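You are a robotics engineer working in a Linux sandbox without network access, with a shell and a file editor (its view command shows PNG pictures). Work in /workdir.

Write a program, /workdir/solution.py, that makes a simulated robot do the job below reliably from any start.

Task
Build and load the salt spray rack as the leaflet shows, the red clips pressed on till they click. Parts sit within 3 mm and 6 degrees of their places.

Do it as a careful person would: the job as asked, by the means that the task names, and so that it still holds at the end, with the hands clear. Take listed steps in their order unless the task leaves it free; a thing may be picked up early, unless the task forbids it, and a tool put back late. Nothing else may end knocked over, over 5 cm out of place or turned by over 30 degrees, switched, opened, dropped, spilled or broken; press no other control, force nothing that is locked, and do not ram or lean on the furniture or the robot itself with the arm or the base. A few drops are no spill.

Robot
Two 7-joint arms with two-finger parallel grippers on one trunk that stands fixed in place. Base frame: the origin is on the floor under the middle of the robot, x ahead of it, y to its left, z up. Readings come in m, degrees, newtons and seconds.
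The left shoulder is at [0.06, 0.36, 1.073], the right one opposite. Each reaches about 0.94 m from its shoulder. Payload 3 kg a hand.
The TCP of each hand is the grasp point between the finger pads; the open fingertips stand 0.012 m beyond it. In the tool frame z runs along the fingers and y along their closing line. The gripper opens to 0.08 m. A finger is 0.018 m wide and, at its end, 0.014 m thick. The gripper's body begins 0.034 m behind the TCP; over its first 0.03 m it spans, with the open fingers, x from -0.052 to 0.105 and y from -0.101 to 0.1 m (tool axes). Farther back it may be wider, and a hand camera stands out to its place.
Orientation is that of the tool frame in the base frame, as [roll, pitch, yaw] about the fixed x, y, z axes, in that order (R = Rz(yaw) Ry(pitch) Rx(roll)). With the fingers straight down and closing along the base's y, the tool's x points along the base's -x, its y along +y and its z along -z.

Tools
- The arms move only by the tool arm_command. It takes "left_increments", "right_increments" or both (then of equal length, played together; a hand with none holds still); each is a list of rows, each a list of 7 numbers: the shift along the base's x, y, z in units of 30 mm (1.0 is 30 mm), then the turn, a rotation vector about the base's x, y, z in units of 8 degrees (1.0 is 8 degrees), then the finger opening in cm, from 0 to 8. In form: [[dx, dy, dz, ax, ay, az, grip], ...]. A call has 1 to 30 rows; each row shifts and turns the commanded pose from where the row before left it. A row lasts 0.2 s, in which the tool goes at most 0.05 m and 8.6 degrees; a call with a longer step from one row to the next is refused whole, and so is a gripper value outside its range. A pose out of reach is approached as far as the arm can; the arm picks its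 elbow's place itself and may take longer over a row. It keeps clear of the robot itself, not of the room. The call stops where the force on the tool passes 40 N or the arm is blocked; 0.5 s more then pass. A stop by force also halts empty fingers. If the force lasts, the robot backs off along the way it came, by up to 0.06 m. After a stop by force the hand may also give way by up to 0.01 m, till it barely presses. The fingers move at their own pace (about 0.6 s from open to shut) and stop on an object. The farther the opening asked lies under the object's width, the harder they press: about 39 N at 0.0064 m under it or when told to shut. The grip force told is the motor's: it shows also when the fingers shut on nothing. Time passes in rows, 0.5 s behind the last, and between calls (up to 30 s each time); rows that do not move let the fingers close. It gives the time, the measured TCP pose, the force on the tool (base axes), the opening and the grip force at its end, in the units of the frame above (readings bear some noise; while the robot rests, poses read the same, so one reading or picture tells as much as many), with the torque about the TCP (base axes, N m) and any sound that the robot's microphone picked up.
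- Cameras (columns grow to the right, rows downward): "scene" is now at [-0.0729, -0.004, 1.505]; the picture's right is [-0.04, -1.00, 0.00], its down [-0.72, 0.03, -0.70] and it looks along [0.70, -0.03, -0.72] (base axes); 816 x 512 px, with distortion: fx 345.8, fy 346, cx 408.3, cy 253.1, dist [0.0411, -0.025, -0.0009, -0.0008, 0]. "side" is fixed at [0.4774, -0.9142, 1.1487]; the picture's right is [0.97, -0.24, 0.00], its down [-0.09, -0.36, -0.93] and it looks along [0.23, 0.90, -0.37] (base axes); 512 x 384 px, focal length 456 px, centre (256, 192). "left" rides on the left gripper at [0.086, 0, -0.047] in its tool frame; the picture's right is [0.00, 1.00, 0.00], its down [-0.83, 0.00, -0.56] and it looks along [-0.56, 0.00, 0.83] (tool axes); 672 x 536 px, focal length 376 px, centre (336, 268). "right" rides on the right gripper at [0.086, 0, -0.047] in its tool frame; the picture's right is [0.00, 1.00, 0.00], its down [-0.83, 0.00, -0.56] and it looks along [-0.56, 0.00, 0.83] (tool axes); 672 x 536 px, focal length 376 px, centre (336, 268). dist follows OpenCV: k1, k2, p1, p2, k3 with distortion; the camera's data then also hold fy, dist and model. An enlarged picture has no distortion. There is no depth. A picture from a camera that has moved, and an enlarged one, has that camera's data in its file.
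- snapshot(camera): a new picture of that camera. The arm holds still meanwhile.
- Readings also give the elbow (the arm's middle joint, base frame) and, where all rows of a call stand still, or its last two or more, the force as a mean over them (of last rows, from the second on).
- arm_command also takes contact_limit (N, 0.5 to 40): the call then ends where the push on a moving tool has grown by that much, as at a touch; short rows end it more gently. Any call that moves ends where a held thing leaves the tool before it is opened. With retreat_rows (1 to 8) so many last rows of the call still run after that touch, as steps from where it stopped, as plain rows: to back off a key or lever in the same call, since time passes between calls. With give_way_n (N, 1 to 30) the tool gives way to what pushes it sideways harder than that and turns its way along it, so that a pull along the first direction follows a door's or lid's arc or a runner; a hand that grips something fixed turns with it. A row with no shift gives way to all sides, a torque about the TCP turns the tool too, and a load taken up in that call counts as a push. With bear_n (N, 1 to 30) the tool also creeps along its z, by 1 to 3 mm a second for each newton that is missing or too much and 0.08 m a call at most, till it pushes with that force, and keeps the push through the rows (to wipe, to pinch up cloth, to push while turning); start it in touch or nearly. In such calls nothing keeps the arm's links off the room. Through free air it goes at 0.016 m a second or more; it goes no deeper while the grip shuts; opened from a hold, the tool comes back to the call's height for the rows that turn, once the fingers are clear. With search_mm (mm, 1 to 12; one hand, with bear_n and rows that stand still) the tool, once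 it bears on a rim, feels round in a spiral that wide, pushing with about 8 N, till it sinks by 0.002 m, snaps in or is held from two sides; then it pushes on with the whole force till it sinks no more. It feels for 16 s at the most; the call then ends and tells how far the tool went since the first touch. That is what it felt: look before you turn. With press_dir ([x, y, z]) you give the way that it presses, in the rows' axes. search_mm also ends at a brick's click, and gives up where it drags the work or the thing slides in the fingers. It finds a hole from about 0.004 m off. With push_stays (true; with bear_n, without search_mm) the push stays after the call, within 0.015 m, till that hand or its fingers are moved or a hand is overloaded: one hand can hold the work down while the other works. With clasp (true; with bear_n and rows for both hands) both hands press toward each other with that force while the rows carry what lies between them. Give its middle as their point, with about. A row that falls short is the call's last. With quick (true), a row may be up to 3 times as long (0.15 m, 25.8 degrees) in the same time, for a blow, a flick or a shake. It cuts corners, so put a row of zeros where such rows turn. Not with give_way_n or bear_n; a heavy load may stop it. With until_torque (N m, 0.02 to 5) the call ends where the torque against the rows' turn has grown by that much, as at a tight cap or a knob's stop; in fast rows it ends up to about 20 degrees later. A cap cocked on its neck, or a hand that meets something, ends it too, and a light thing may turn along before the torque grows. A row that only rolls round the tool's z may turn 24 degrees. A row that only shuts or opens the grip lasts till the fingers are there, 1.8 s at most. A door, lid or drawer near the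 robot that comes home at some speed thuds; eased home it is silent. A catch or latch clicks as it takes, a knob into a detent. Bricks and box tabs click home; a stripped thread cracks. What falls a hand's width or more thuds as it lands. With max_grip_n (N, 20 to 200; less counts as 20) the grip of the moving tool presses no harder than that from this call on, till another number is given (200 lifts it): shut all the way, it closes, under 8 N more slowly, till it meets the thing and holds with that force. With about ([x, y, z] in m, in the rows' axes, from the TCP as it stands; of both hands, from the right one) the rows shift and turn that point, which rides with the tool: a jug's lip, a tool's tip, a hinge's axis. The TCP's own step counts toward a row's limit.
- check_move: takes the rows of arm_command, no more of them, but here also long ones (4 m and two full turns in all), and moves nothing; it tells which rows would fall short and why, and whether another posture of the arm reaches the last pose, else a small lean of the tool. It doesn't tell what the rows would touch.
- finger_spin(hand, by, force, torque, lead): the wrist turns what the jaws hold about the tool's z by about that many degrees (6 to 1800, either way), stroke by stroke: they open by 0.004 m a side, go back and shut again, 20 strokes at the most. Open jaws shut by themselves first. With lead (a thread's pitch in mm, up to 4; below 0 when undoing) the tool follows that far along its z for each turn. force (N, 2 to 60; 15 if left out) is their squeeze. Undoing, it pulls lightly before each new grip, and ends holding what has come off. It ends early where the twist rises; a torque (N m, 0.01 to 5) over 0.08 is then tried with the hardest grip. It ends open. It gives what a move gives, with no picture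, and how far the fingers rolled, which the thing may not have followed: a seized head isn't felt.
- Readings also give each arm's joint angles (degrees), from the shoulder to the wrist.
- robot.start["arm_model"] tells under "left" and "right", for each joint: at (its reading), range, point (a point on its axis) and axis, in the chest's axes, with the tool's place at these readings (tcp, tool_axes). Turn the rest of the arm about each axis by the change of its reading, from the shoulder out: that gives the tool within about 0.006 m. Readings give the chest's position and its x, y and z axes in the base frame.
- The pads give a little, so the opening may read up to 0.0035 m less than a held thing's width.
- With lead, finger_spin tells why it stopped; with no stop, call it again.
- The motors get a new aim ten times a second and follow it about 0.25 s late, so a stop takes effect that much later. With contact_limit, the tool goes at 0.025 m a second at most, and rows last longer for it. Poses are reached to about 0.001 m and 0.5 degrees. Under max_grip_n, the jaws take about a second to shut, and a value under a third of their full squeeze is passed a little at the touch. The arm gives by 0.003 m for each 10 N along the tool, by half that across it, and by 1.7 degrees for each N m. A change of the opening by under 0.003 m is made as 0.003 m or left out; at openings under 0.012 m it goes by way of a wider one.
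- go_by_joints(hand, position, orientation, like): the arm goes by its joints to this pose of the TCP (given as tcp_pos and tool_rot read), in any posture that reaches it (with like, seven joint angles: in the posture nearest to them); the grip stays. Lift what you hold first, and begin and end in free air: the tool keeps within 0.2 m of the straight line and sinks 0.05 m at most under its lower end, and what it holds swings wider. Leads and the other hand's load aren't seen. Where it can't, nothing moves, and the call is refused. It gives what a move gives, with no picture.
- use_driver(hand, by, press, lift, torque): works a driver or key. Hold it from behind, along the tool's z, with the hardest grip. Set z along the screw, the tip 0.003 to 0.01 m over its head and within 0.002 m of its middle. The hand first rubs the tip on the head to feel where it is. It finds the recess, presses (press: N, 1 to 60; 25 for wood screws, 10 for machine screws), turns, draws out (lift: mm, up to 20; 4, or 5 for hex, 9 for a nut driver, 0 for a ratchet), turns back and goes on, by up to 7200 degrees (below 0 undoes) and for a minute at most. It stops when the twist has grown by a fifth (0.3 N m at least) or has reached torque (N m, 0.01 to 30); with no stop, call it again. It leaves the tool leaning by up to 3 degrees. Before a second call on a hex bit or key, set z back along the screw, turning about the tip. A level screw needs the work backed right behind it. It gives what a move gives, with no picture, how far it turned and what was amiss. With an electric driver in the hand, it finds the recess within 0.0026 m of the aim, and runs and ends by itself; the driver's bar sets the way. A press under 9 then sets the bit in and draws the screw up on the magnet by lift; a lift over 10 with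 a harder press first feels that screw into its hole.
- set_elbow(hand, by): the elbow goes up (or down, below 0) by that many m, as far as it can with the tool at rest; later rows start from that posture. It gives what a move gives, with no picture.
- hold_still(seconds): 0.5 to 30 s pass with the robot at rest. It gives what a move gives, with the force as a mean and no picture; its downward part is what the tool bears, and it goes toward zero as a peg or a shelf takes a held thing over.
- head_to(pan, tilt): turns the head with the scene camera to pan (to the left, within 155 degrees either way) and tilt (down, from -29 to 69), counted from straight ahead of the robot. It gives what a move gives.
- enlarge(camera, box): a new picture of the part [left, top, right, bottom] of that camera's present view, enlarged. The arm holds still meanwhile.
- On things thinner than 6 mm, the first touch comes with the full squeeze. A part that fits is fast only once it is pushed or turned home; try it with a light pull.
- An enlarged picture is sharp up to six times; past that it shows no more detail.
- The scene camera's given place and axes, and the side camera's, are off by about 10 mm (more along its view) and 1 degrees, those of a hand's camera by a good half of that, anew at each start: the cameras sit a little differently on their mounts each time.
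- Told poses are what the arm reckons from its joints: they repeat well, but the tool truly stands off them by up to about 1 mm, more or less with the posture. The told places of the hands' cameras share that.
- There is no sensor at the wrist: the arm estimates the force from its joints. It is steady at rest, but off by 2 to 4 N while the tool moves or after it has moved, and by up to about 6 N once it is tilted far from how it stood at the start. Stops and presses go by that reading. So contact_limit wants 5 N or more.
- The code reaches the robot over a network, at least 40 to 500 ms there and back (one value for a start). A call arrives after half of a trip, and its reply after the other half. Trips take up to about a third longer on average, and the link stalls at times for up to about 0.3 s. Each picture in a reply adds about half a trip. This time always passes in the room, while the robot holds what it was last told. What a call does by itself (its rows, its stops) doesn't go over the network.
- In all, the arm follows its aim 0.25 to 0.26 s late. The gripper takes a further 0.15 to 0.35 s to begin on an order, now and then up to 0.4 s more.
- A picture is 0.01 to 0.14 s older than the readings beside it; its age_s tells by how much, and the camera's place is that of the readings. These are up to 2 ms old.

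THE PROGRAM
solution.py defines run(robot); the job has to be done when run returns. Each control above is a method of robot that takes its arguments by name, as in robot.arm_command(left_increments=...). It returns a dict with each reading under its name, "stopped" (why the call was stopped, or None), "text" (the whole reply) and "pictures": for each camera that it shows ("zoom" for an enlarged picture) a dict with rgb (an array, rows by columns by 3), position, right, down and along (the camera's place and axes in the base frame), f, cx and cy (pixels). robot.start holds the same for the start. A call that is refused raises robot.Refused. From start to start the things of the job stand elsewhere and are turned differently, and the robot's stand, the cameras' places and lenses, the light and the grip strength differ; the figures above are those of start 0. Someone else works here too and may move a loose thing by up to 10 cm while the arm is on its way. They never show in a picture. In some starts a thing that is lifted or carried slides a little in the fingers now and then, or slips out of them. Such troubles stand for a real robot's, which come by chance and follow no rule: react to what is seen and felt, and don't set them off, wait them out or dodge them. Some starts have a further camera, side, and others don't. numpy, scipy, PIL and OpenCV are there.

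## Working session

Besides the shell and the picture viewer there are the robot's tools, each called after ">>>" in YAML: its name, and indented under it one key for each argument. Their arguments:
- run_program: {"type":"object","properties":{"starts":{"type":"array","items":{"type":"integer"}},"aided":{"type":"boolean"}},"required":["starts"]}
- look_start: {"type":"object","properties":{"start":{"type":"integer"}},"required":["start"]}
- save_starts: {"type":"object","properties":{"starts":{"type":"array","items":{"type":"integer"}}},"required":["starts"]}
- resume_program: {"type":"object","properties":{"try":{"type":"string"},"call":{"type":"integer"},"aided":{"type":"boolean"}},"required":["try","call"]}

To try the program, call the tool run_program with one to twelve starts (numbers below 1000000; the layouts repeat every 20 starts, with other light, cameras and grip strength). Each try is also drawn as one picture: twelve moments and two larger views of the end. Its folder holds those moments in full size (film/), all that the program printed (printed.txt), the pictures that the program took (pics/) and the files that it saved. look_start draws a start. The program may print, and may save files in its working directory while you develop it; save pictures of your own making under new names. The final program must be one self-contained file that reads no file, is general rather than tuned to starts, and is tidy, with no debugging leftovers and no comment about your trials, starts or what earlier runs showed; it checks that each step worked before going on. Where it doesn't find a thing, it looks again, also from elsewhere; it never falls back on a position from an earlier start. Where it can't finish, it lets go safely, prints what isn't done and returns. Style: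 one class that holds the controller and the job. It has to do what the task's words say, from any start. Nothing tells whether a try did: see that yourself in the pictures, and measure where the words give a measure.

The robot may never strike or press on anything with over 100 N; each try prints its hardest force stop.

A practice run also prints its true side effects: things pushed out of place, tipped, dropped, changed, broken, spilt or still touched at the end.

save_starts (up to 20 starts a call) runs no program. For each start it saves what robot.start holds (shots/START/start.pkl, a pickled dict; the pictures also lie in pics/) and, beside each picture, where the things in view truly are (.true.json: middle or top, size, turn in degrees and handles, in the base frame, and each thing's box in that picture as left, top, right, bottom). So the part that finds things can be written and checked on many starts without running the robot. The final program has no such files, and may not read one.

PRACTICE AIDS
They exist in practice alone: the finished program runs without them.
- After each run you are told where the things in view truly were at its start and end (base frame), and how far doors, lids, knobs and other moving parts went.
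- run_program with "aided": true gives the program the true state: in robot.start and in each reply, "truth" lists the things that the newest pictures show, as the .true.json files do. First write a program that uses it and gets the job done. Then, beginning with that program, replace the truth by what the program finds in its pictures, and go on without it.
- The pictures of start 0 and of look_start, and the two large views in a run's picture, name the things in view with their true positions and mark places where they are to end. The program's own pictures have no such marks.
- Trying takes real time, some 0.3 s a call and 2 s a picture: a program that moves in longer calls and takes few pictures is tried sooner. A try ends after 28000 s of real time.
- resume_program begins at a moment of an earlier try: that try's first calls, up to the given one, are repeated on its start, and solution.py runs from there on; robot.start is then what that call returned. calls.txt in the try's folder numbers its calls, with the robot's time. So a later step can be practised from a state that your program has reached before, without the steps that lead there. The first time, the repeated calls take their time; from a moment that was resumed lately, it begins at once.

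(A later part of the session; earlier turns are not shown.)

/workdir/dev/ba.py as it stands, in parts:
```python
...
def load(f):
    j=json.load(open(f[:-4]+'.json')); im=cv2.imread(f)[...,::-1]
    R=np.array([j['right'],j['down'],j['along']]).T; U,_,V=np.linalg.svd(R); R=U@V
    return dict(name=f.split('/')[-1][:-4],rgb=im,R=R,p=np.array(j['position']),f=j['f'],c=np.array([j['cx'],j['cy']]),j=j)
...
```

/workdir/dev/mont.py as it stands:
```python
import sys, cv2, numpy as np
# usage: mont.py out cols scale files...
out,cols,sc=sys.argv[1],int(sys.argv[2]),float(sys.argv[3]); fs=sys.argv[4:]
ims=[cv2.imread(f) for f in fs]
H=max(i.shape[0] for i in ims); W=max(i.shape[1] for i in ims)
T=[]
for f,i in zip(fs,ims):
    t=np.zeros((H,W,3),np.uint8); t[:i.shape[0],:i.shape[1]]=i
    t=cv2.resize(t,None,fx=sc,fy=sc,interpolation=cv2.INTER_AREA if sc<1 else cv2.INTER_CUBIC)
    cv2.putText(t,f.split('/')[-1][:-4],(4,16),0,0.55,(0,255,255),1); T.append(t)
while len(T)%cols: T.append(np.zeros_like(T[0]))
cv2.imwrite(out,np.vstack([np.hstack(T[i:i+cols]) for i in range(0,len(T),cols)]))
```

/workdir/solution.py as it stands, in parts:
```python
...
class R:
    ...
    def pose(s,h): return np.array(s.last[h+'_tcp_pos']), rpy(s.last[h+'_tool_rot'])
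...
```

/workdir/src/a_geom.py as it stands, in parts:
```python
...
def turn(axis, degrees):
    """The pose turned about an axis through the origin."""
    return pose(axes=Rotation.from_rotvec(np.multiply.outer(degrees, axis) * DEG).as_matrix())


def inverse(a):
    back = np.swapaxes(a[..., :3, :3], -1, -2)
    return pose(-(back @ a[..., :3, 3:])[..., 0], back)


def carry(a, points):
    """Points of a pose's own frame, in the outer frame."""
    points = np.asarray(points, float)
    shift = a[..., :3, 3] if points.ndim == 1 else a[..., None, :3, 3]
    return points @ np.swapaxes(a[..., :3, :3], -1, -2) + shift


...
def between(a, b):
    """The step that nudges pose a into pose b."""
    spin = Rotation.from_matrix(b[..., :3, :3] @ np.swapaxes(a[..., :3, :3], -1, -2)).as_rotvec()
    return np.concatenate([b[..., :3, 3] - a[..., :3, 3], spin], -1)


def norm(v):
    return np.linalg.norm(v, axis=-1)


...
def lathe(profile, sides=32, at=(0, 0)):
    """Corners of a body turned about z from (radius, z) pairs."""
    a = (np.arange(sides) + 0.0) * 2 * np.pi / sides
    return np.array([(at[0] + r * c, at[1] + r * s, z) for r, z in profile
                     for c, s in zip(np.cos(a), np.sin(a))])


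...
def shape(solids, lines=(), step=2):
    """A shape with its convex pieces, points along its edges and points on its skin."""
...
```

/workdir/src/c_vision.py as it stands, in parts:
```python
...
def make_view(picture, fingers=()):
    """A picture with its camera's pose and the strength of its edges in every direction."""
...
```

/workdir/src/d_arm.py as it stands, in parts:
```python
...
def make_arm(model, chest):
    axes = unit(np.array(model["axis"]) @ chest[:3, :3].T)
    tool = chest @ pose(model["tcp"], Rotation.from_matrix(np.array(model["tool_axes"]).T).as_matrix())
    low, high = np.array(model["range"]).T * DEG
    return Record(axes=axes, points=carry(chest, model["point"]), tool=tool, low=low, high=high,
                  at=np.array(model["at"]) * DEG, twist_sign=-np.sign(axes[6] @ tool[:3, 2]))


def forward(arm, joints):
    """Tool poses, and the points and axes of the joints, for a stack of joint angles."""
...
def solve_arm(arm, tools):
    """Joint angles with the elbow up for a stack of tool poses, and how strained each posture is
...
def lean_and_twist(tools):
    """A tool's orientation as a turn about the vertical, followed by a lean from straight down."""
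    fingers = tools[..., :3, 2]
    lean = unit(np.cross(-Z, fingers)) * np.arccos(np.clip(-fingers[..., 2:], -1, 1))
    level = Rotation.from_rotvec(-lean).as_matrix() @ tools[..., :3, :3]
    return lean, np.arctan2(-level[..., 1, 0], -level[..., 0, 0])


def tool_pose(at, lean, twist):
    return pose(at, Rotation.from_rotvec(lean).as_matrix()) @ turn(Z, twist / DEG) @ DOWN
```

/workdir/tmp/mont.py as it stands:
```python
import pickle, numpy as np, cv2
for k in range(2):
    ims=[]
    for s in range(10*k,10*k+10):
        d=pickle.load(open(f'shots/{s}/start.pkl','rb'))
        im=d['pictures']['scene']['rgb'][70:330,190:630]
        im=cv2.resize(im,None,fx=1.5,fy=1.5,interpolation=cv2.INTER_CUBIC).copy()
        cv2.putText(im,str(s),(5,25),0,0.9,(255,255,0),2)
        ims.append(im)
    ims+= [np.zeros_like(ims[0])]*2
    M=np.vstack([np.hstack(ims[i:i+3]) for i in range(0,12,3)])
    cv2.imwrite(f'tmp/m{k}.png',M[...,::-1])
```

View /workdir/tmp/a.png

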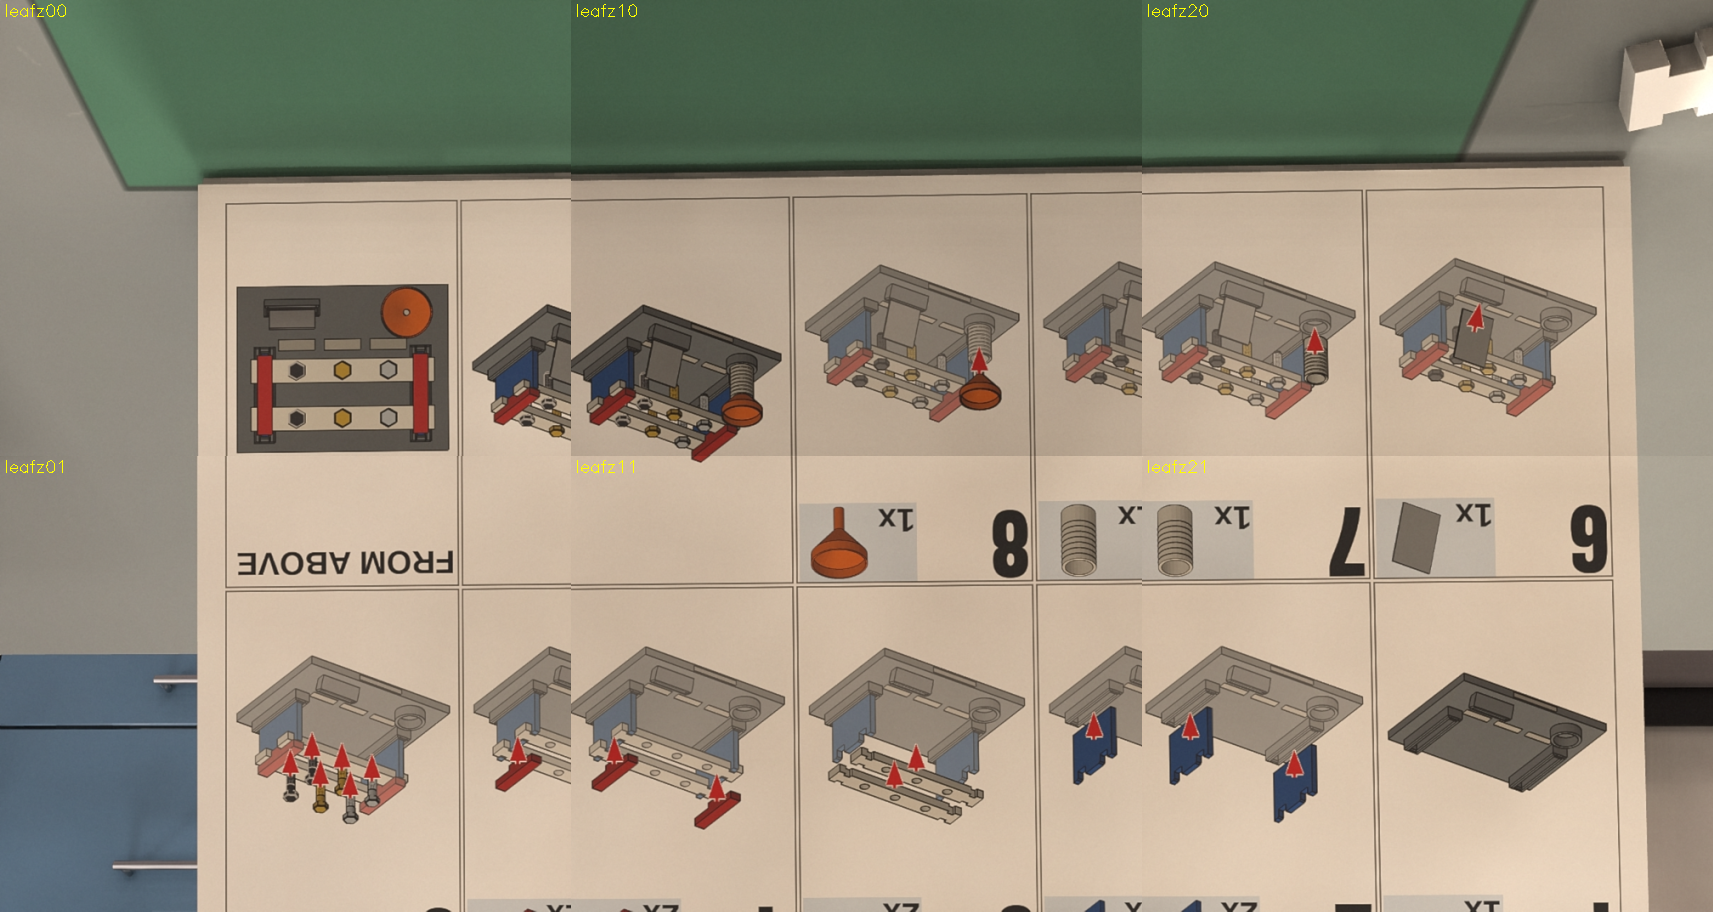

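```bash
cd /workdir && python - <<'E'
import pickle,numpy as np,json
d=pickle.load(open('shots/17/start.pkl','rb'))
print({k:v for k,v in d['arm_model']['left'].items()})
print([k for k in d])
print({k:(v if k!='rgb' else v.shape) for k,v in d['pictures']['scene'].items()})
import glob
names=set()
for s in range(20):
    for f in glob.glob(f'shots/{s}/pics/*.true.json'):
        t=json.load(open(f))
        for th in t['things']:
            names.add(th['name'])
            if th['name']=='rack base': print(s,th['centre'],th['yaw'],th['size'])
print(names); print([k for k in t])
E
python dev/mont.py tmp/a.png 4 0.5 shots/{1,2,3,5,6,7,9,10,12,13,14,19}/pics/000_scene.png; python - <<'E'
import cv2,numpy as np,pickle
ims=[]
for s in range(20):
    d=pickle.load(open(f'/workdir/shots/{s}/start.pkl','rb'))
    im=d['pictures']['scene']['rgb'][...,::-1]; h,w=im.shape[:2]
    c=im[h//2-170:h//2+80,w//2-230:w//2+230].copy(); c=cv2.resize(c,(460,250)); cv2.putText(c,str(s),(4,20),0,0.7,(0,255,255),2); ims.append(c)
cv2.imwrite('/workdir/tmp/a.png',np.vstack([np.hstack(ims[i:i+4]) for i in range(0,20,4)]))
E
```

```text
{'at': [4.81, 1.35, -0.78, 128.64, 0.05, 49.97, 3.96], 'range': [[-164.0, 164.0], [-99.0, 99.0], [-164.0, 164.0], [6.0, 174.0], [-164.0, 164.0], [-33.0, 179.0], [-209.0, 119.0]], 'point': [[0.06, 0.36, 0.0], [0.06, 0.36, 0.0], [0.0674, 0.3594, 0.3159], [0.1497, 0.3536, 0.314], [0.496, 0.3292, 0.1304], [0.496, 0.3292, 0.1304], [0.5839, 0.323, 0.0235]], 'axis': [[0.0, 0.0, -1.0], [0.0839, 0.9965, 0.0], [-0.0234, 0.002, -0.9997], [0.0704, 0.9975, 0.0003], [-0.7643, 0.0537, 0.6427], [0.0698, 0.9976, -0.0003], [-0.0006, 0.0004, 1.0]], 'slides': [False, False, False, False, False, False, False], 'tcp': [0.5839, 0.323, -0.0765], 'tool_axes': [[-1.0, 0.0007, -0.0006], [0.0007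, 1.0, -0.0004], [0.0006, -0.0004, -1.0]]}
['stopped', 'text', 'time', 'left_tcp_pos', 'left_tool_rot', 'left_wrist_force', 'left_torque', 'left_opening', 'left_grasp_force', 'left_joint angles', 'left_elbow', 'right_tcp_pos', 'right_tool_rot', 'right_wrist_force', 'right_torque', 'right_opening', 'right_grasp_force', 'right_joint angles', 'right_elbow', 'chest position', 'chest axes', 'head pan, tilt', 'pictures', 'arm_model']
{'position': array([-0.0714,  0.0174,  1.5027]), 'right': array([ 0.1848, -0.9828,  0.    ]), 'down': array([-0.7013, -0.1318, -0.7005]), 'along': array([ 0.6885,  0.1294, -0.7136]), 'f': 331.5, 'cx': 408.3, 'cy': 253.1, 'fy': 331.6, 'dist': array([ 0.0411, -0.025 , -0.0009, -0.0008,  0.    ]), 'model': 'radial', 'age_s': 0.021, 'rgb': (512, 816, 3)}
{'oxide sample bolt', 'rack cheek', 'reference panel', 'fog collector', 'passivated sample bolt', 'frame board', 'specimen board', 'locking clip', 'fog funnel', 'zinc sample bolt', 'hanger bar'}
['time_s', 'things']
```

View /workdir/tmp/a.png

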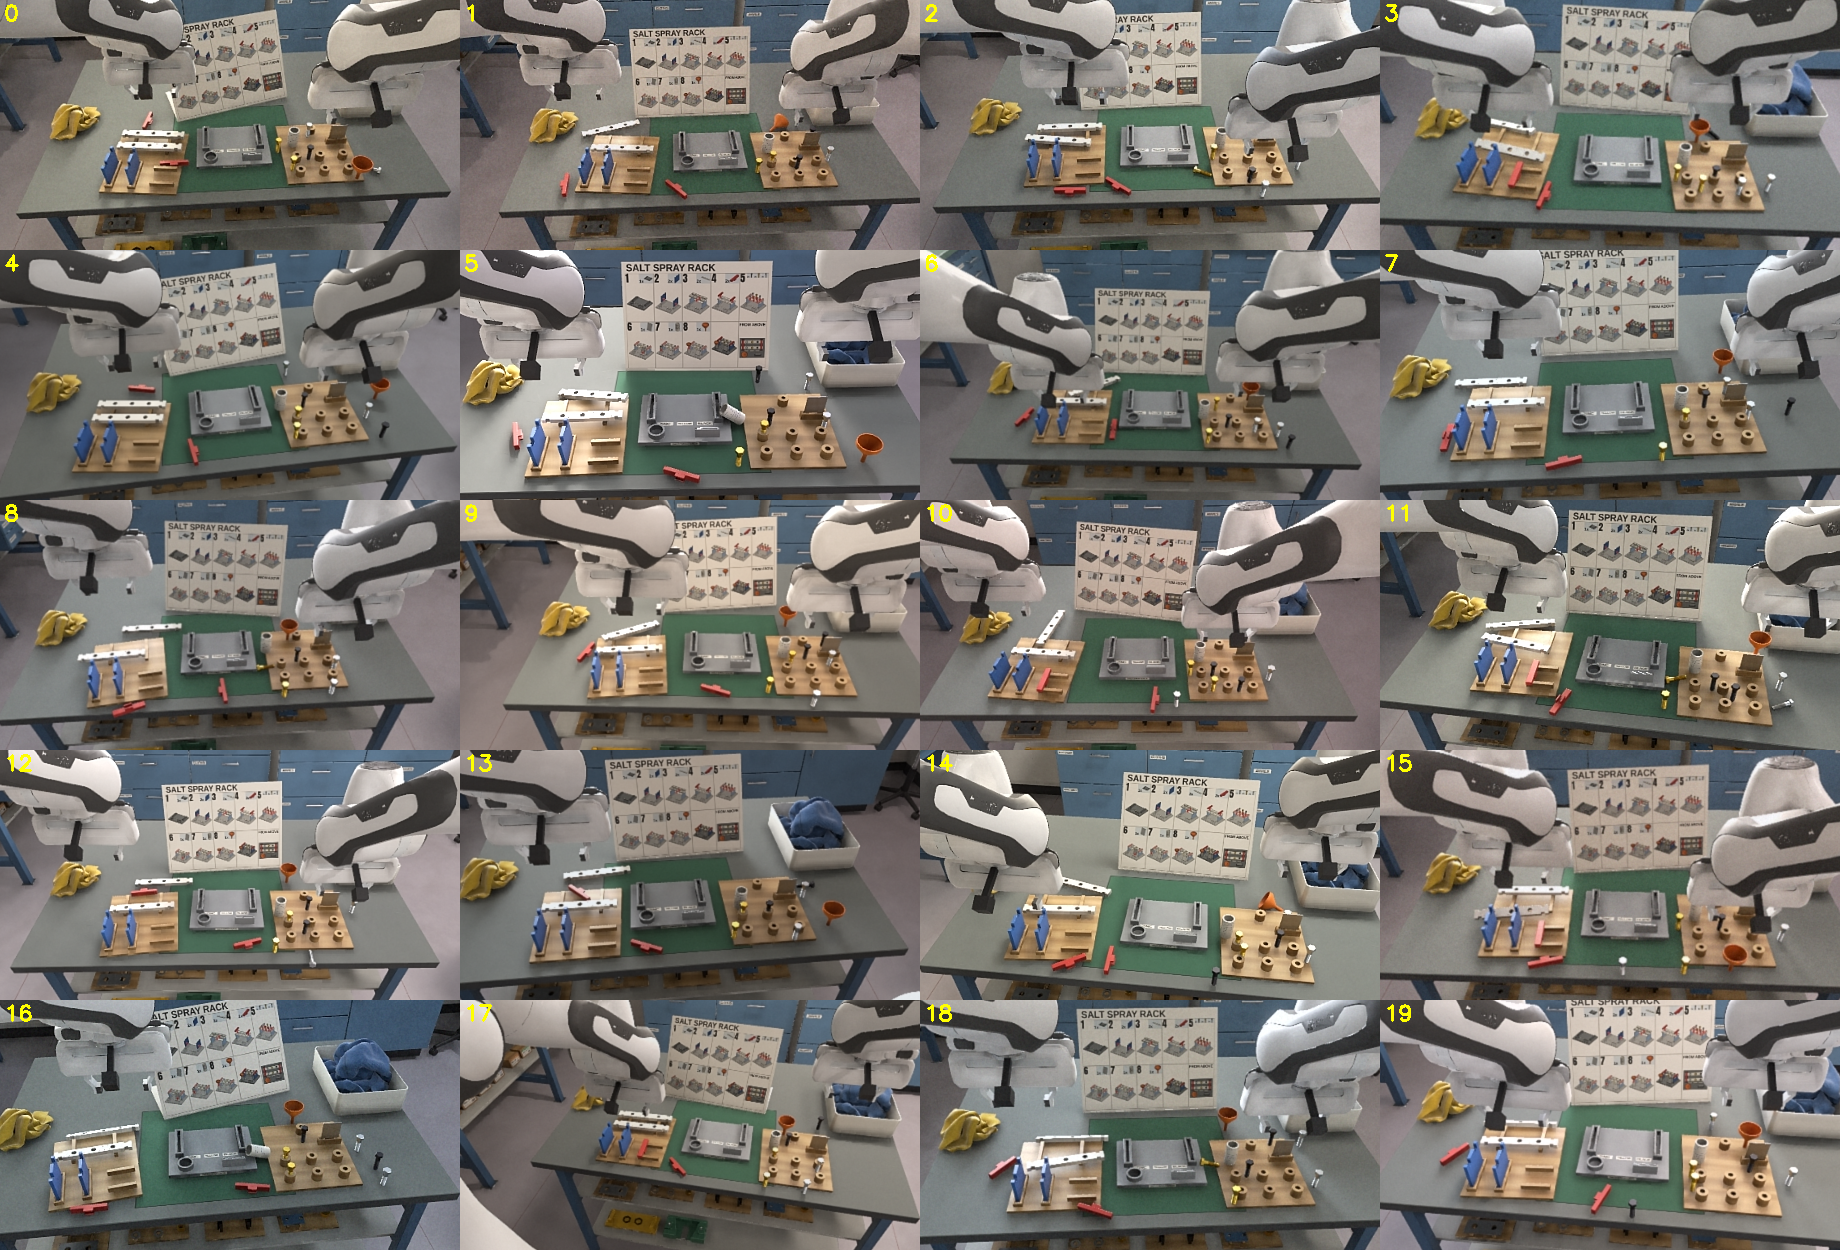

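```bash
cd /workdir && cat > src/e_relief.py <<'E'


# ---------------------------------------------------------------------------------------------
# Room to move: the bench as a map of heights, in cells of 1 mm
# ---------------------------------------------------------------------------------------------

MAP_CORNER, MAP_SIZE = np.array([0.3, -0.8]), np.array([1000, 1600])


def height_map(things, bench):
    heights = np.full(MAP_SIZE, bench, np.float32)
    for thing in things:
        for piece in thing.shape.pieces:
            ends = (carry(thing.pose, piece.faces.reshape(-1, 3))[:, :2] - MAP_CORNER) / MM
            low, high = np.clip([ends.min(0), ends.max(0) + 2], 0, MAP_SIZE).astype(int)
            x, y = np.ix_(*(MAP_CORNER[k] + np.arange(low[k], high[k]) * MM for k in (0, 1)))
            normals = piece.normals @ thing.pose[:3, :3].T
            top, bottom = np.inf, -np.inf
            for (a, b, c), offset in zip(normals, piece.offsets - normals @ thing.pose[:3, 3]):
                z = -(a * x + b * y + offset) / (c if abs(c) > 1e-6 else 1e-6)
                top, bottom = (np.minimum(top, z), bottom) if c >= -1e-6 else (top, np.maximum(bottom, z))
            patch = heights[low[0]:high[0], low[1]:high[1]]
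            np.maximum(patch, np.where(top >= bottom, top, bench), out=patch, casting="unsafe")
    return heights


def widened(heights, mm):
    """The map with everything on it grown sideways."""
    corner = round(mm * 0.29)
    square, diamond = 2 * (mm - 2 * corner) + 1, cv2.getStructuringElement(cv2.MORPH_CROSS, (3, 3))
    heights = cv2.dilate(heights, np.ones((square, square), np.uint8))
    return cv2.dilate(heights, diamond, iterations=2 * corner) if corner else heights


def ground(heights, points):
    cells = np.clip(np.rint((points[..., :2] - MAP_CORNER) / MM).astype(int), 0, MAP_SIZE - 1)
    return heights[cells[..., 0], cells[..., 1]]


def headroom(heights, points):
    """How far each set of points could sink before it meets something."""
    return (points[..., 2] - ground(heights, points)).min(-1)


def sparse(points, spacing):
    """One of the points from each cube of a grid."""
    return points[np.unique(np.rint(points / spacing), axis=0, return_index=True)[1]]


FINGER_POINTS = np.r_[box(18, (0, 14.5), (12, -6)) * MM, sparse(FINGER.edges.at, 6 * MM)]
PALM_POINTS = np.r_[PALM.corners, sparse(np.r_[PALM.edges.at, PALM.skin], 22 * MM)]
JOINT_POINTS = lathe([(60, 0), (48, -36), (25, -55)], 10) * MM


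def finger_points(openings):
    points = FINGER_POINTS + np.multiply.outer(openings, Y / 2)[..., None, :]
    return np.concatenate([points, points * (1, -1, 1)], -2)


def wrist_points(arm, joints):
    """Points on the underside of the wrist and of the forearm next to it."""
    points = forward(arm, joints)[1]
    middles = np.stack([points[:, 5], 0.75 * points[:, 5] + 0.25 * points[:, 3]], 1)
    return (middles[:, :, None] + JOINT_POINTS).reshape(len(joints), 2 * len(JOINT_POINTS), 3)
E
cat > dev/stage1.py <<'E'


BENCH = 0.74
class Survey:
    def __init__(self, robot):
        self.robot, self.state = robot, robot.start
        chest = pose(self.state["chest position"], np.array(self.state["chest axes"]).T)
        self.arms = {h: make_arm(self.state["arm_model"][h], chest) for h in HANDS}
        self.mount = {h: np.eye(4) for h in HANDS}
        self.jaws = {h: 0.08 for h in HANDS}
        self.log=[]

    def tool(self, hand):
        return pose(self.state[hand + "_tcp_pos"], Rotation.from_euler("xyz", self.state[hand + "_tool_rot"], True).as_matrix())

    def joints(self, hand):
        return np.array(self.state[hand + "_joint angles"]) * DEG

    def drive(self, hand, tools, **options):
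        steps = between(np.r_[[self.tool(hand)], tools[:-1]], np.array(tools)) / np.repeat([0.03, 8 * DEG], 3)
        rows = [[*map(float, step), self.jaws[hand] * 100] for step in steps]
        for i in range(0, len(rows), 30):
            self.state = self.robot.arm_command(**{hand + "_increments": rows[i:i + 30]}, **options)
            if self.state["stopped"]:
                print('STOP',self.state["stopped"])
                return False
        return True

    def twist_to(self, hand, tools, joints):
        change = lean_and_twist(tools)[1] - lean_and_twist(self.tool(hand))[1]
        by_joint = self.arms[hand].twist_sign * (joints[..., 6] - self.joints(hand)[6])
        return change + 2 * np.pi * np.round((by_joint - change) / (2 * np.pi))

    def travel(self, hand, goal):
        now = self.tool(hand)
        joints = solve_arm(self.arms[hand], goal[None])[0][0]
        (lean, twist), (end_lean, _) = lean_and_twist(now), lean_and_twist(goal)
        change = self.twist_to(hand, goal, joints)
        count = int(max(norm(goal[:3, 3] - now[:3, 3]) / 0.04, np.hypot(change, norm(end_lean - lean)*1.2) / (7.5 * DEG))) + 1
        t = np.arange(1, count + 1)[:, None] / count
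        tools = tool_pose(now[:3, 3] + t * (goal[:3, 3] - now[:3, 3]), lean + t * (end_lean - lean), twist + t[:, 0] * change)
        self.drive(hand, np.r_[tools, [goal]])
        print(hand,'travel',count,np.round(between(self.tool(hand),goal)*1000,1),np.round(joints/DEG),np.round(self.joints(hand)/DEG),self.state['time'])

    def viewpoints(self, hand, aim, distance, count, varied=0):
        az, zen, roll = np.array(list(product(range(0, 360, 30), (8, 22, 36), range(0, 360, 30)))).T
        cameras = pose(aim) @ turn(Z, az) @ turn(Y, zen) @ turn(Z, roll) @ pose(Z * distance) @ DOWN
        tools = cameras @ inverse(CAMERA)
        joints, cost = solve_arm(self.arms[hand], tools)
        lean = norm(lean_and_twist(tools)[0]) / DEG
        twist = self.twist_to(hand, tools, joints) / DEG
        cost = cost + (lean / 35) ** 2 + np.abs(twist) / 150
        cost[headroom(self.heights, carry(tools, np.r_[PALM_POINTS, finger_points(0.08)])) < 0.03] = np.inf
        chosen = []
        for _ in range(count):
            best = cost.argmin()
            if np.isinf(cost[best]): break
            chosen.append(best)
            apart = norm(cameras[:, :3, 2] - cameras[best, :3, 2]) / DEG
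            cost = cost + 8 * np.exp(-(apart / 28) ** 2) + varied * np.exp(-((twist - twist[best]) / 60) ** 2)
        chosen.sort(key=lambda i: twist[i])
        if abs(twist[chosen[-1]]) < abs(twist[chosen[0]]): chosen.reverse()
        return tools[chosen]

    def snap(self,hand,tag):
        p=self.robot.snapshot(camera=hand)['pictures'][hand]
        self.log.append((tag,hand,self.tool(hand),p))

    def run(self):
        p=self.robot.enlarge(camera='scene',box=[0,0,816,512])['pictures']['zoom']
        self.log.append(('scene',None,None,p))
        v=make_view(p); r,g,b=np.log(v.rgb+10).transpose(2,0,1)
        m=ndimage.binary_opening((g-r>0.25)&(g-b>0.08),iterations=2)
        lab,n=ndimage.label(m); big=np.bincount(lab[m]).argmax()
        px=np.argwhere(lab==big)[:,::-1]
        rays=np.c_[(px-v.centre)/v.f,np.ones(len(px))]@v.camera[:3,:3].T
        pts=v.camera[:3,3]+rays*((BENCH-v.camera[2,3])/rays[:,2:])
        mid=(np.percentile(pts,1,0)+np.percentile(pts,99,0))/2
        print('mat',mid,np.percentile(pts,[1,99],0))
        self.heights=height_map([Record(shape=shape([box((170,400),700,(0,270))]),pose=pose(mid))],BENCH+0.1)
        for hand,side in (('left',1),('right',-1)):
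            other=HANDS[hand=='left']
            self.travel(other,pose((0.42,-0.45*side,1.08))@DOWN)
            for tool in self.viewpoints(hand,mid+(-0.03,0,0),0.32,4,6):
                self.travel(hand,tool); self.snap(hand,'base')
            for tool in self.viewpoints(hand,mid+(-0.03,0.31*side,0),0.38,4):
                self.travel(hand,tool); self.snap(hand,'side')
        import pickle
        pickle.dump(dict(log=self.log,mid=mid,start={k:v for k,v in self.robot.start.items() if k!='pictures'}),open('survey.pkl','wb'))
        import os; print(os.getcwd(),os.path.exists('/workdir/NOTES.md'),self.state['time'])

def run(robot):
    Survey(robot).run()
E
cat src/[a-e]*.py dev/stage1.py > solution.py && python -c "
import time;t=time.time()
import solution as s;print(time.time()-t,len(s.FINGER_POINTS),len(s.PALM_POINTS))
t=time.time();h=s.height_map([s.Record(shape=s.BASE,pose=s.pose((.79,.1,.74))),s.Record(shape=s.SPECIMEN_BOARD,pose=s.pose((.79,-.2,.74)))],.74);print(time.time()-t);w=s.widened(h,10);print(time.time()-t)
import cv2,numpy as np
cv2.imwrite('tmp/a.png',np.hstack([(h[300:650,400:1100]-.74)*7000,(w[300:650,400:1100]-.74)*7000]))"
```

```text
0.7072341442108154 81 327
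0.015527725219726562
0.04479694366455078[ WARN:0@0.644] global loadsave.cpp:1063 imwrite_ Unsupported depth image for selected encoder is fallbacked to CV_8U.
```

>>> run_program:
  starts: [0,1]

```text
start 0: the program ran to its end; ended at 67 s after 35 calls; force stops 0; side effects: none; picture: runs/006_start0/film.png
truly, at the start (base frame, m): rack cheek middle [0.638, 0.307, 0.785], turned -96.0 degrees; hanger bar middle [0.738, 0.211, 0.764], turned -96.0 degrees; rack cheek middle [0.631, 0.243, 0.785], turned -96.0 degrees; hanger bar middle [0.796, 0.204, 0.764], turned -96.0 degrees; zinc sample bolt middle [0.768, -0.295, 0.774], turned -30.0 degrees; zinc sample bolt middle [0.614, -0.454, 0.748], turned -28.0 degrees; passivated sample bolt middle [0.622, -0.22, 0.774], turned -70.0 degrees; passivated sample bolt middle [0.712, -0.19, 0.766], turned -168.0 degrees; oxide sample bolt middle [0.666, -0.277, 0.774], turned -150.0 degrees; oxide sample bolt middle [0.863, -0.39, 0.766], turned 131.0 degrees; fog collector middle [0.735, -0.24, 0.778], turned -90.0 degrees; fog funnel middle [0.579, -0.4, 0.779], turned 87.0 degrees; reference panel middle [0.735, -0.378, 0.783], turned -90.0 degrees; locking clip middle [0.888, 0.232, 0.748], turned 79.0 degrees; locking clip middle [0.663, 0.131, 0.756], turned -5.0 degrees; frame board middle [0.694, 0.216, 0.751], turned -96.0 degrees
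truly, at the end (base frame, m): rack cheek middle [0.638, 0.307, 0.785], turned -96.0 degrees; hanger bar middle [0.738, 0.211, 0.764], turned -96.0 degrees; rack cheek middle [0.631, 0.243, 0.785], turned -96.0 degrees; hanger bar middle [0.796, 0.204, 0.764], turned -96.0 degrees; zinc sample bolt middle [0.768, -0.295, 0.774], turned -30.0 degrees; zinc sample bolt middle [0.614, -0.454, 0.748], turned -28.0 degrees; passivated sample bolt middle [0.622, -0.22, 0.774], turned -70.0 degrees; passivated sample bolt middle [0.712, -0.19, 0.766], turned -168.0 degrees; oxide sample bolt middle [0.666, -0.277, 0.774], turned -150.0 degrees; oxide sample bolt middle [0.863, -0.39, 0.766], turned 131.0 degrees; fog collector middle [0.735, -0.24, 0.778], turned -90.0 degrees; fog funnel middle [0.579, -0.4, 0.779], turned 87.0 degrees; reference panel middle [0.735, -0.378, 0.783], turned -90.0 degrees; locking clip middle [0.888, 0.232, 0.748], turned 79.0 degrees; locking clip middle [0.663, 0.131, 0.756], turned -5.0 degrees; specimen board middle [0.7, -0.31, 0.756], turned -90.0 degrees
221 -0.04352538  0.74      ] [[ 0.58053878 -0.19342806  0.74      ]
 [ 0.69968563  0.10637731  0.74      ]]
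right travel 5 [ 0.4  0.1  0.6 -0.  -0.  -0. ] [-13. -32.  -1. 149.  -0.  63. -14.] [ -4. -32.  -9. 148.  -5.  64. -10.] 2.5
left travel 13 [-0.5 -0.1  0.2  2.   0.1 -1.8] [ 28.  19.   6. 114.  35.  34.  95.] [ 25.  19.   9. 114.  34.  34.  96.] 6.2
left travel 13 [ 0.2  0.1 -0.7  1.7  1.7  3.5] [ 41.  17.   1. 115.  -2.  47.  44.] [ 31.  17.  11. 115.  -6.  47.  46.] 10.3
left travel 16 [ 0.4 -0.5 -0.4 -0.   0.  -0. ] [ 27.  29.   1.  95.   2.  56. -94.] [  6.  32.  25.  95. -13.  57. -85.] 15.0
left travel 14 [ 0.3  0.  -0.   3.1  1.4 -2.7] [  47.   51.   -3.   59.  -15.   71. -165.] [  29.   55.   29.   58.  -42.   77. -156.] 19.3
left travel 7 [ 0.2  0.6 -0.6 -1.6 -1.4 -3. ] [  31.    4.   -1.  130.  -50.   37. -150.] [   4.    5.   27.  130.  -53.   39. -149.] 22.2
left travel 8 [ 0.2 -0.2  0.5  1.7  0.   5.2] [   8.   30.    0.   86.    0.   66. -172.] [ -10.   32.   22.   86.  -12.   67. -166.] 25.3
left travel 17 [-0.1  0.3 -0.   0.6  2.4 -3.5] [ -3.  -6.  -0. 137.   2.  49. -65.] [-13.  -6.  10. 137.   4.  48. -66.] 30.2
left travel 8 [-0.   0.5 -0.3  1.7 -0.   3.5] [ 12. -17.   1. 148.  -0.  47.  13.] [-11. -18.  24. 148.  10.  47.   6.] 33.3
left travel 6 [-0.2  0.4 -0.1  1.7 -1.7 -3.5] [-13. -32.  -1. 149.  -0.  63. -14.] [-21. -32.   6. 148.   4.  64. -17.] 36.0
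right travel 14 [-0.  -0.6 -0.7 -2.2 -3.3  1.8] [ 39.  23.   0. 104.  -2.  53. 101.] [ 19.  25.  23. 104. -14.  54. 108.] 40.0
right travel 9 [-0.3 -0.1  0.8 -3.5  7.  -1.9] [ 35.   8.   1. 127.  -2.  43.  37.] [  4.  10.  32. 127.  -9.  43.  42.] 43.3
right travel 16 [ 0.5  0.4 -0.9  4.6  2.6  1.7] [  20.   23.    1.  104.    2.   53. -101.] [-16.  30.  42. 104. -22.  56. -86.] 48.0
right travel 14 [ 0.1 -0.3 -1.1 -0.5 -5.3 -6.1] [  42.   37.   -3.   84.  -18.   60. -167.] [   7.   47.   46.   81.  -52.   72. -152.] 52.3
right travel 7 [ 0.6  0.6  0.5 -0.6  8.5  5.9] [  19.   -1.    1.  139.  -54.   30. -155.] [ -27.   -2.   47.  139.  -53.   29. -155.] 55.2
right travel 8 [-0.2 -0.3  0.3 -7.  -1.7 -1.5] [   1.   29.    0.   88.    0.   65. -179.] [ -30.   35.   40.   87.  -22.   68. -167.] 58.3
right travel 17 [ 0.2 -0.4  0.2 -0.6  2.4  1.8] [-13.  -4.  -0. 135.   2.  49. -75.] [-40.  -5.  27. 135.   5.  49. -77.] 63.2
right travel 8 [-0.1 -0.4  0.1 -1.7 -0.   1.7] [  1. -19.   0. 150.  -0.  47.   1.] [-38. -24.  40. 149.  20.  49. -14.] 66.3
/workdir/runs/006_start0 True 66.3

start 1: the program ran to its end; ended at 58 s after 35 calls; force stops 0; side effects: none; picture: runs/006_start1/film.png
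truly, at the start (base frame, m): rack cheek middle [0.695, 0.272, 0.785], turned -95.0 degrees; hanger bar middle [0.797, 0.178, 0.764], turned -95.0 degrees; rack cheek middle [0.689, 0.207, 0.785], turned -95.0 degrees; hanger bar middle [0.927, 0.231, 0.746], turned 109.0 degrees; zinc sample bolt middle [0.919, -0.424, 0.766], turned 91.0 degrees; zinc sample bolt middle [0.727, -0.469, 0.774], turned -15.0 degrees; passivated sample bolt middle [0.693, -0.244, 0.766], turned 44.0 degrees; passivated sample bolt middle [0.715, -0.29, 0.774], turned -90.0 degrees; oxide sample bolt middle [0.696, -0.365, 0.774], turned 5.0 degrees; oxide sample bolt middle [0.827, -0.443, 0.774], turned 20.0 degrees; fog collector middle [0.785, -0.29, 0.778], turned -90.0 degrees; fog funnel middle [0.905, -0.347, 0.757], turned -20.0 degrees; reference panel middle [0.785, -0.428, 0.783], turned -90.0 degrees; locking clip middle [0.659, 0.337, 0.748], turned -85.0 degrees; locking clip middle [0.629, 0.004, 0.748], turned 132.0 degrees; specimen board middle [0.75, -0.36, 0.756], turned -90.0 degrees
truly, at the end (base frame, m): rack cheek middle [0.695, 0.272, 0.785], turned -95.0 degrees; hanger bar middle [0.797, 0.178, 0.764], turned -95.0 degrees; rack cheek middle [0.689, 0.207, 0.785], turned -95.0 degrees; hanger bar middle [0.927, 0.231, 0.746], turned 109.0 degrees; zinc sample bolt middle [0.919, -0.424, 0.766], turned 91.0 degrees; zinc sample bolt middle [0.727, -0.469, 0.774], turned -15.0 degrees; passivated sample bolt middle [0.693, -0.244, 0.766], turned 44.0 degrees; passivated sample bolt middle [0.715, -0.29, 0.774], turned -90.0 degrees; oxide sample bolt middle [0.696, -0.365, 0.774], turned 5.0 degrees; oxide sample bolt middle [0.827, -0.443, 0.774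], turned 20.0 degrees; fog collector middle [0.785, -0.29, 0.778], turned -90.0 degrees; fog funnel middle [0.905, -0.347, 0.757], turned -20.0 degrees; reference panel middle [0.785, -0.428, 0.783], turned -90.0 degrees; locking clip middle [0.659, 0.337, 0.748], turned -85.0 degrees; locking clip middle [0.629, 0.004, 0.748], turned 132.0 degrees; specimen board middle [0.75, -0.36, 0.756], turned -90.0 degrees
mat [ 0.83560013 -0.08724521  0.74      ] [[ 0.64985061 -0.26913501  0.74      ]
 [ 1.02134966  0.09464459  0.74      ]]
right travel 6 [ 0.8  0.3  0.7  0.  -0.  -0. ] [-13. -32.  -1. 149.  -0.  63. -14.] [ -4. -32.  -9. 149.  -5.  64. -10.] 2.4
left travel 10 [ 0.4  0.4  0.4 -1.3  5.2 -2.9] [36. 45.  1. 74.  1. 44. 90.] [34. 45.  3. 74. -1. 43. 92.] 5.5
left travel 8 [-0.9 -0.3 -0.2 -3.5 -5.3 -0.1] [35. 52.  0. 56. -1. 70. 35.] [ 29.  54.  10.  54. -10.  72.  38.] 8.2
left travel 16 [ 1.4 -0.3 -0.7  4.4 -0.1  1.1] [ 26.  44.  -0.  75.  -3.  43. -87.] [  7.  47.  26.  75. -28.  46. -75.] 12.5
left travel 13 [ 0.1  0.3  0.4 -0.1  6.1  0.2] [  31.   53.    0.   60.   -1.   41. -179.] [  10.   60.   39.   58.  -43.   47. -162.] 16.2
left travel 5 [ 0.1 -0.1  0.1 -0.2 -5.   2.9] [  32.   35.   -8.   87.  -34.   43. -170.] [   4.   39.   30.   85.  -59.   54. -160.] 18.5
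left travel 8 [ 0.3 -0.7  0.4 -2.8  0.7 -2.5] [   3.   42.    2.   68.    9.   54. -177.] [ -20.   48.   38.   68.  -23.   56. -162.] 21.4
left travel 12 [ 0.4  0.1  0.6  1.7 -3.5 -5.1] [ -1.  40.   0.  69.   2.  71. -91.] [-15.  43.  23.  69. -14.  72. -83.] 24.9
left travel 8 [ 0.6  0.5 -0.8 -3.7  4.1 -0.2] [  6.  17.   0. 106.   1.  55. -24.] [-10.  18.  17. 107.  -6.  55. -20.] 27.6
left travel 9 [-0.3 -0.7  0.7 -0.  -1.7  7. ] [-13. -32.  -1. 149.  -0.  63. -14.] [-22. -32.   7. 148.   4.  64. -18.] 30.5
right travel 15 [-0.5 -0.1 -0.9 -0.  -0.  -1.7] [28. 54. -0. 53. -2. 73. 88.] [24. 54.  8. 53. -9. 74. 91.] 34.6
right travel 8 [ 0.6 -0.4 -0.1 -1.7  3.5  3.4] [23. 32.  0. 90. -1. 56. 24.] [  8.  33.  18.  90. -13.  56.  31.] 37.3
right travel 20 [-0.  -0.9  0.8 -2.5  5.4 -2.9] [   8.   46.    3.   72.   11.   49. -140.] [ -18.   55.   44.   71.  -30.   52. -122.] 42.4
right travel 10 [ 0.8  1.   0.1 -1.6  6.4  2.3] [  26.   49.   -2.   64.   -9.   51. -183.] [   1.   57.   42.   62.  -50.   60. -168.] 45.5
right travel 8 [-0.4 -0.6 -0.5  2.5 -2.3  2.3] [   5.   42.   -3.   68.  -11.   56. -175.] [ -20.   48.   38.   66.  -44.   64. -162.] 48.4
right travel 7 [ 0.2 -0.2  0.9 -2.1  3.  -1.1] [ -17.   55.    3.   47.   13.   71. -164.] [ -34.   61.   43.   48.  -23.   71. -152.] 50.9
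right travel 12 [ 0.2 -1.2 -1.4  0.  -0.   3.5] [-13.  29.   0.  88.   2.  63. -74.] [-37.  32.  30.  88. -15.  64. -64.] 54.5
right travel 12 [-0.9  0.  -0.5 -3.   1.7 -3.6] [  3.  17.  -0. 107.  -1.  55.  34.] [-16.  18.  20. 107.  -9.  55.  38.] 58.0
/workdir/runs/006_start1 True 58.0
```

```bash
cd /workdir && ls runs/006_start1/pics | head -40 | tr '\n' ' '; python dev/mont.py tmp/a.png 4 0.68 $(ls runs/006_start1/pics/*.png | grep -v '/000_' | tail -16)
```

```text
000_left.json 000_left.png 000_right.json 000_right.png 000_scene.json 000_scene.png 000_side.json 000_side.png 001_zoom.json 001_zoom.png 005_left.json 005_left.png 007_left.json 007_left.png 010_left.json 010_left.png 012_left.json 012_left.png 015_left.json 015_left.png 017_left.json 017_left.png 020_left.json 020_left.png 022_left.json 022_left.png 026_right.json 026_right.png 029_right.json 029_right.png 032_right.json 032_right.png 034_right.json 034_right.png 037_right.json 037_right.png 039_right.json 039_right.png 042_right.json 042_right.png 
```

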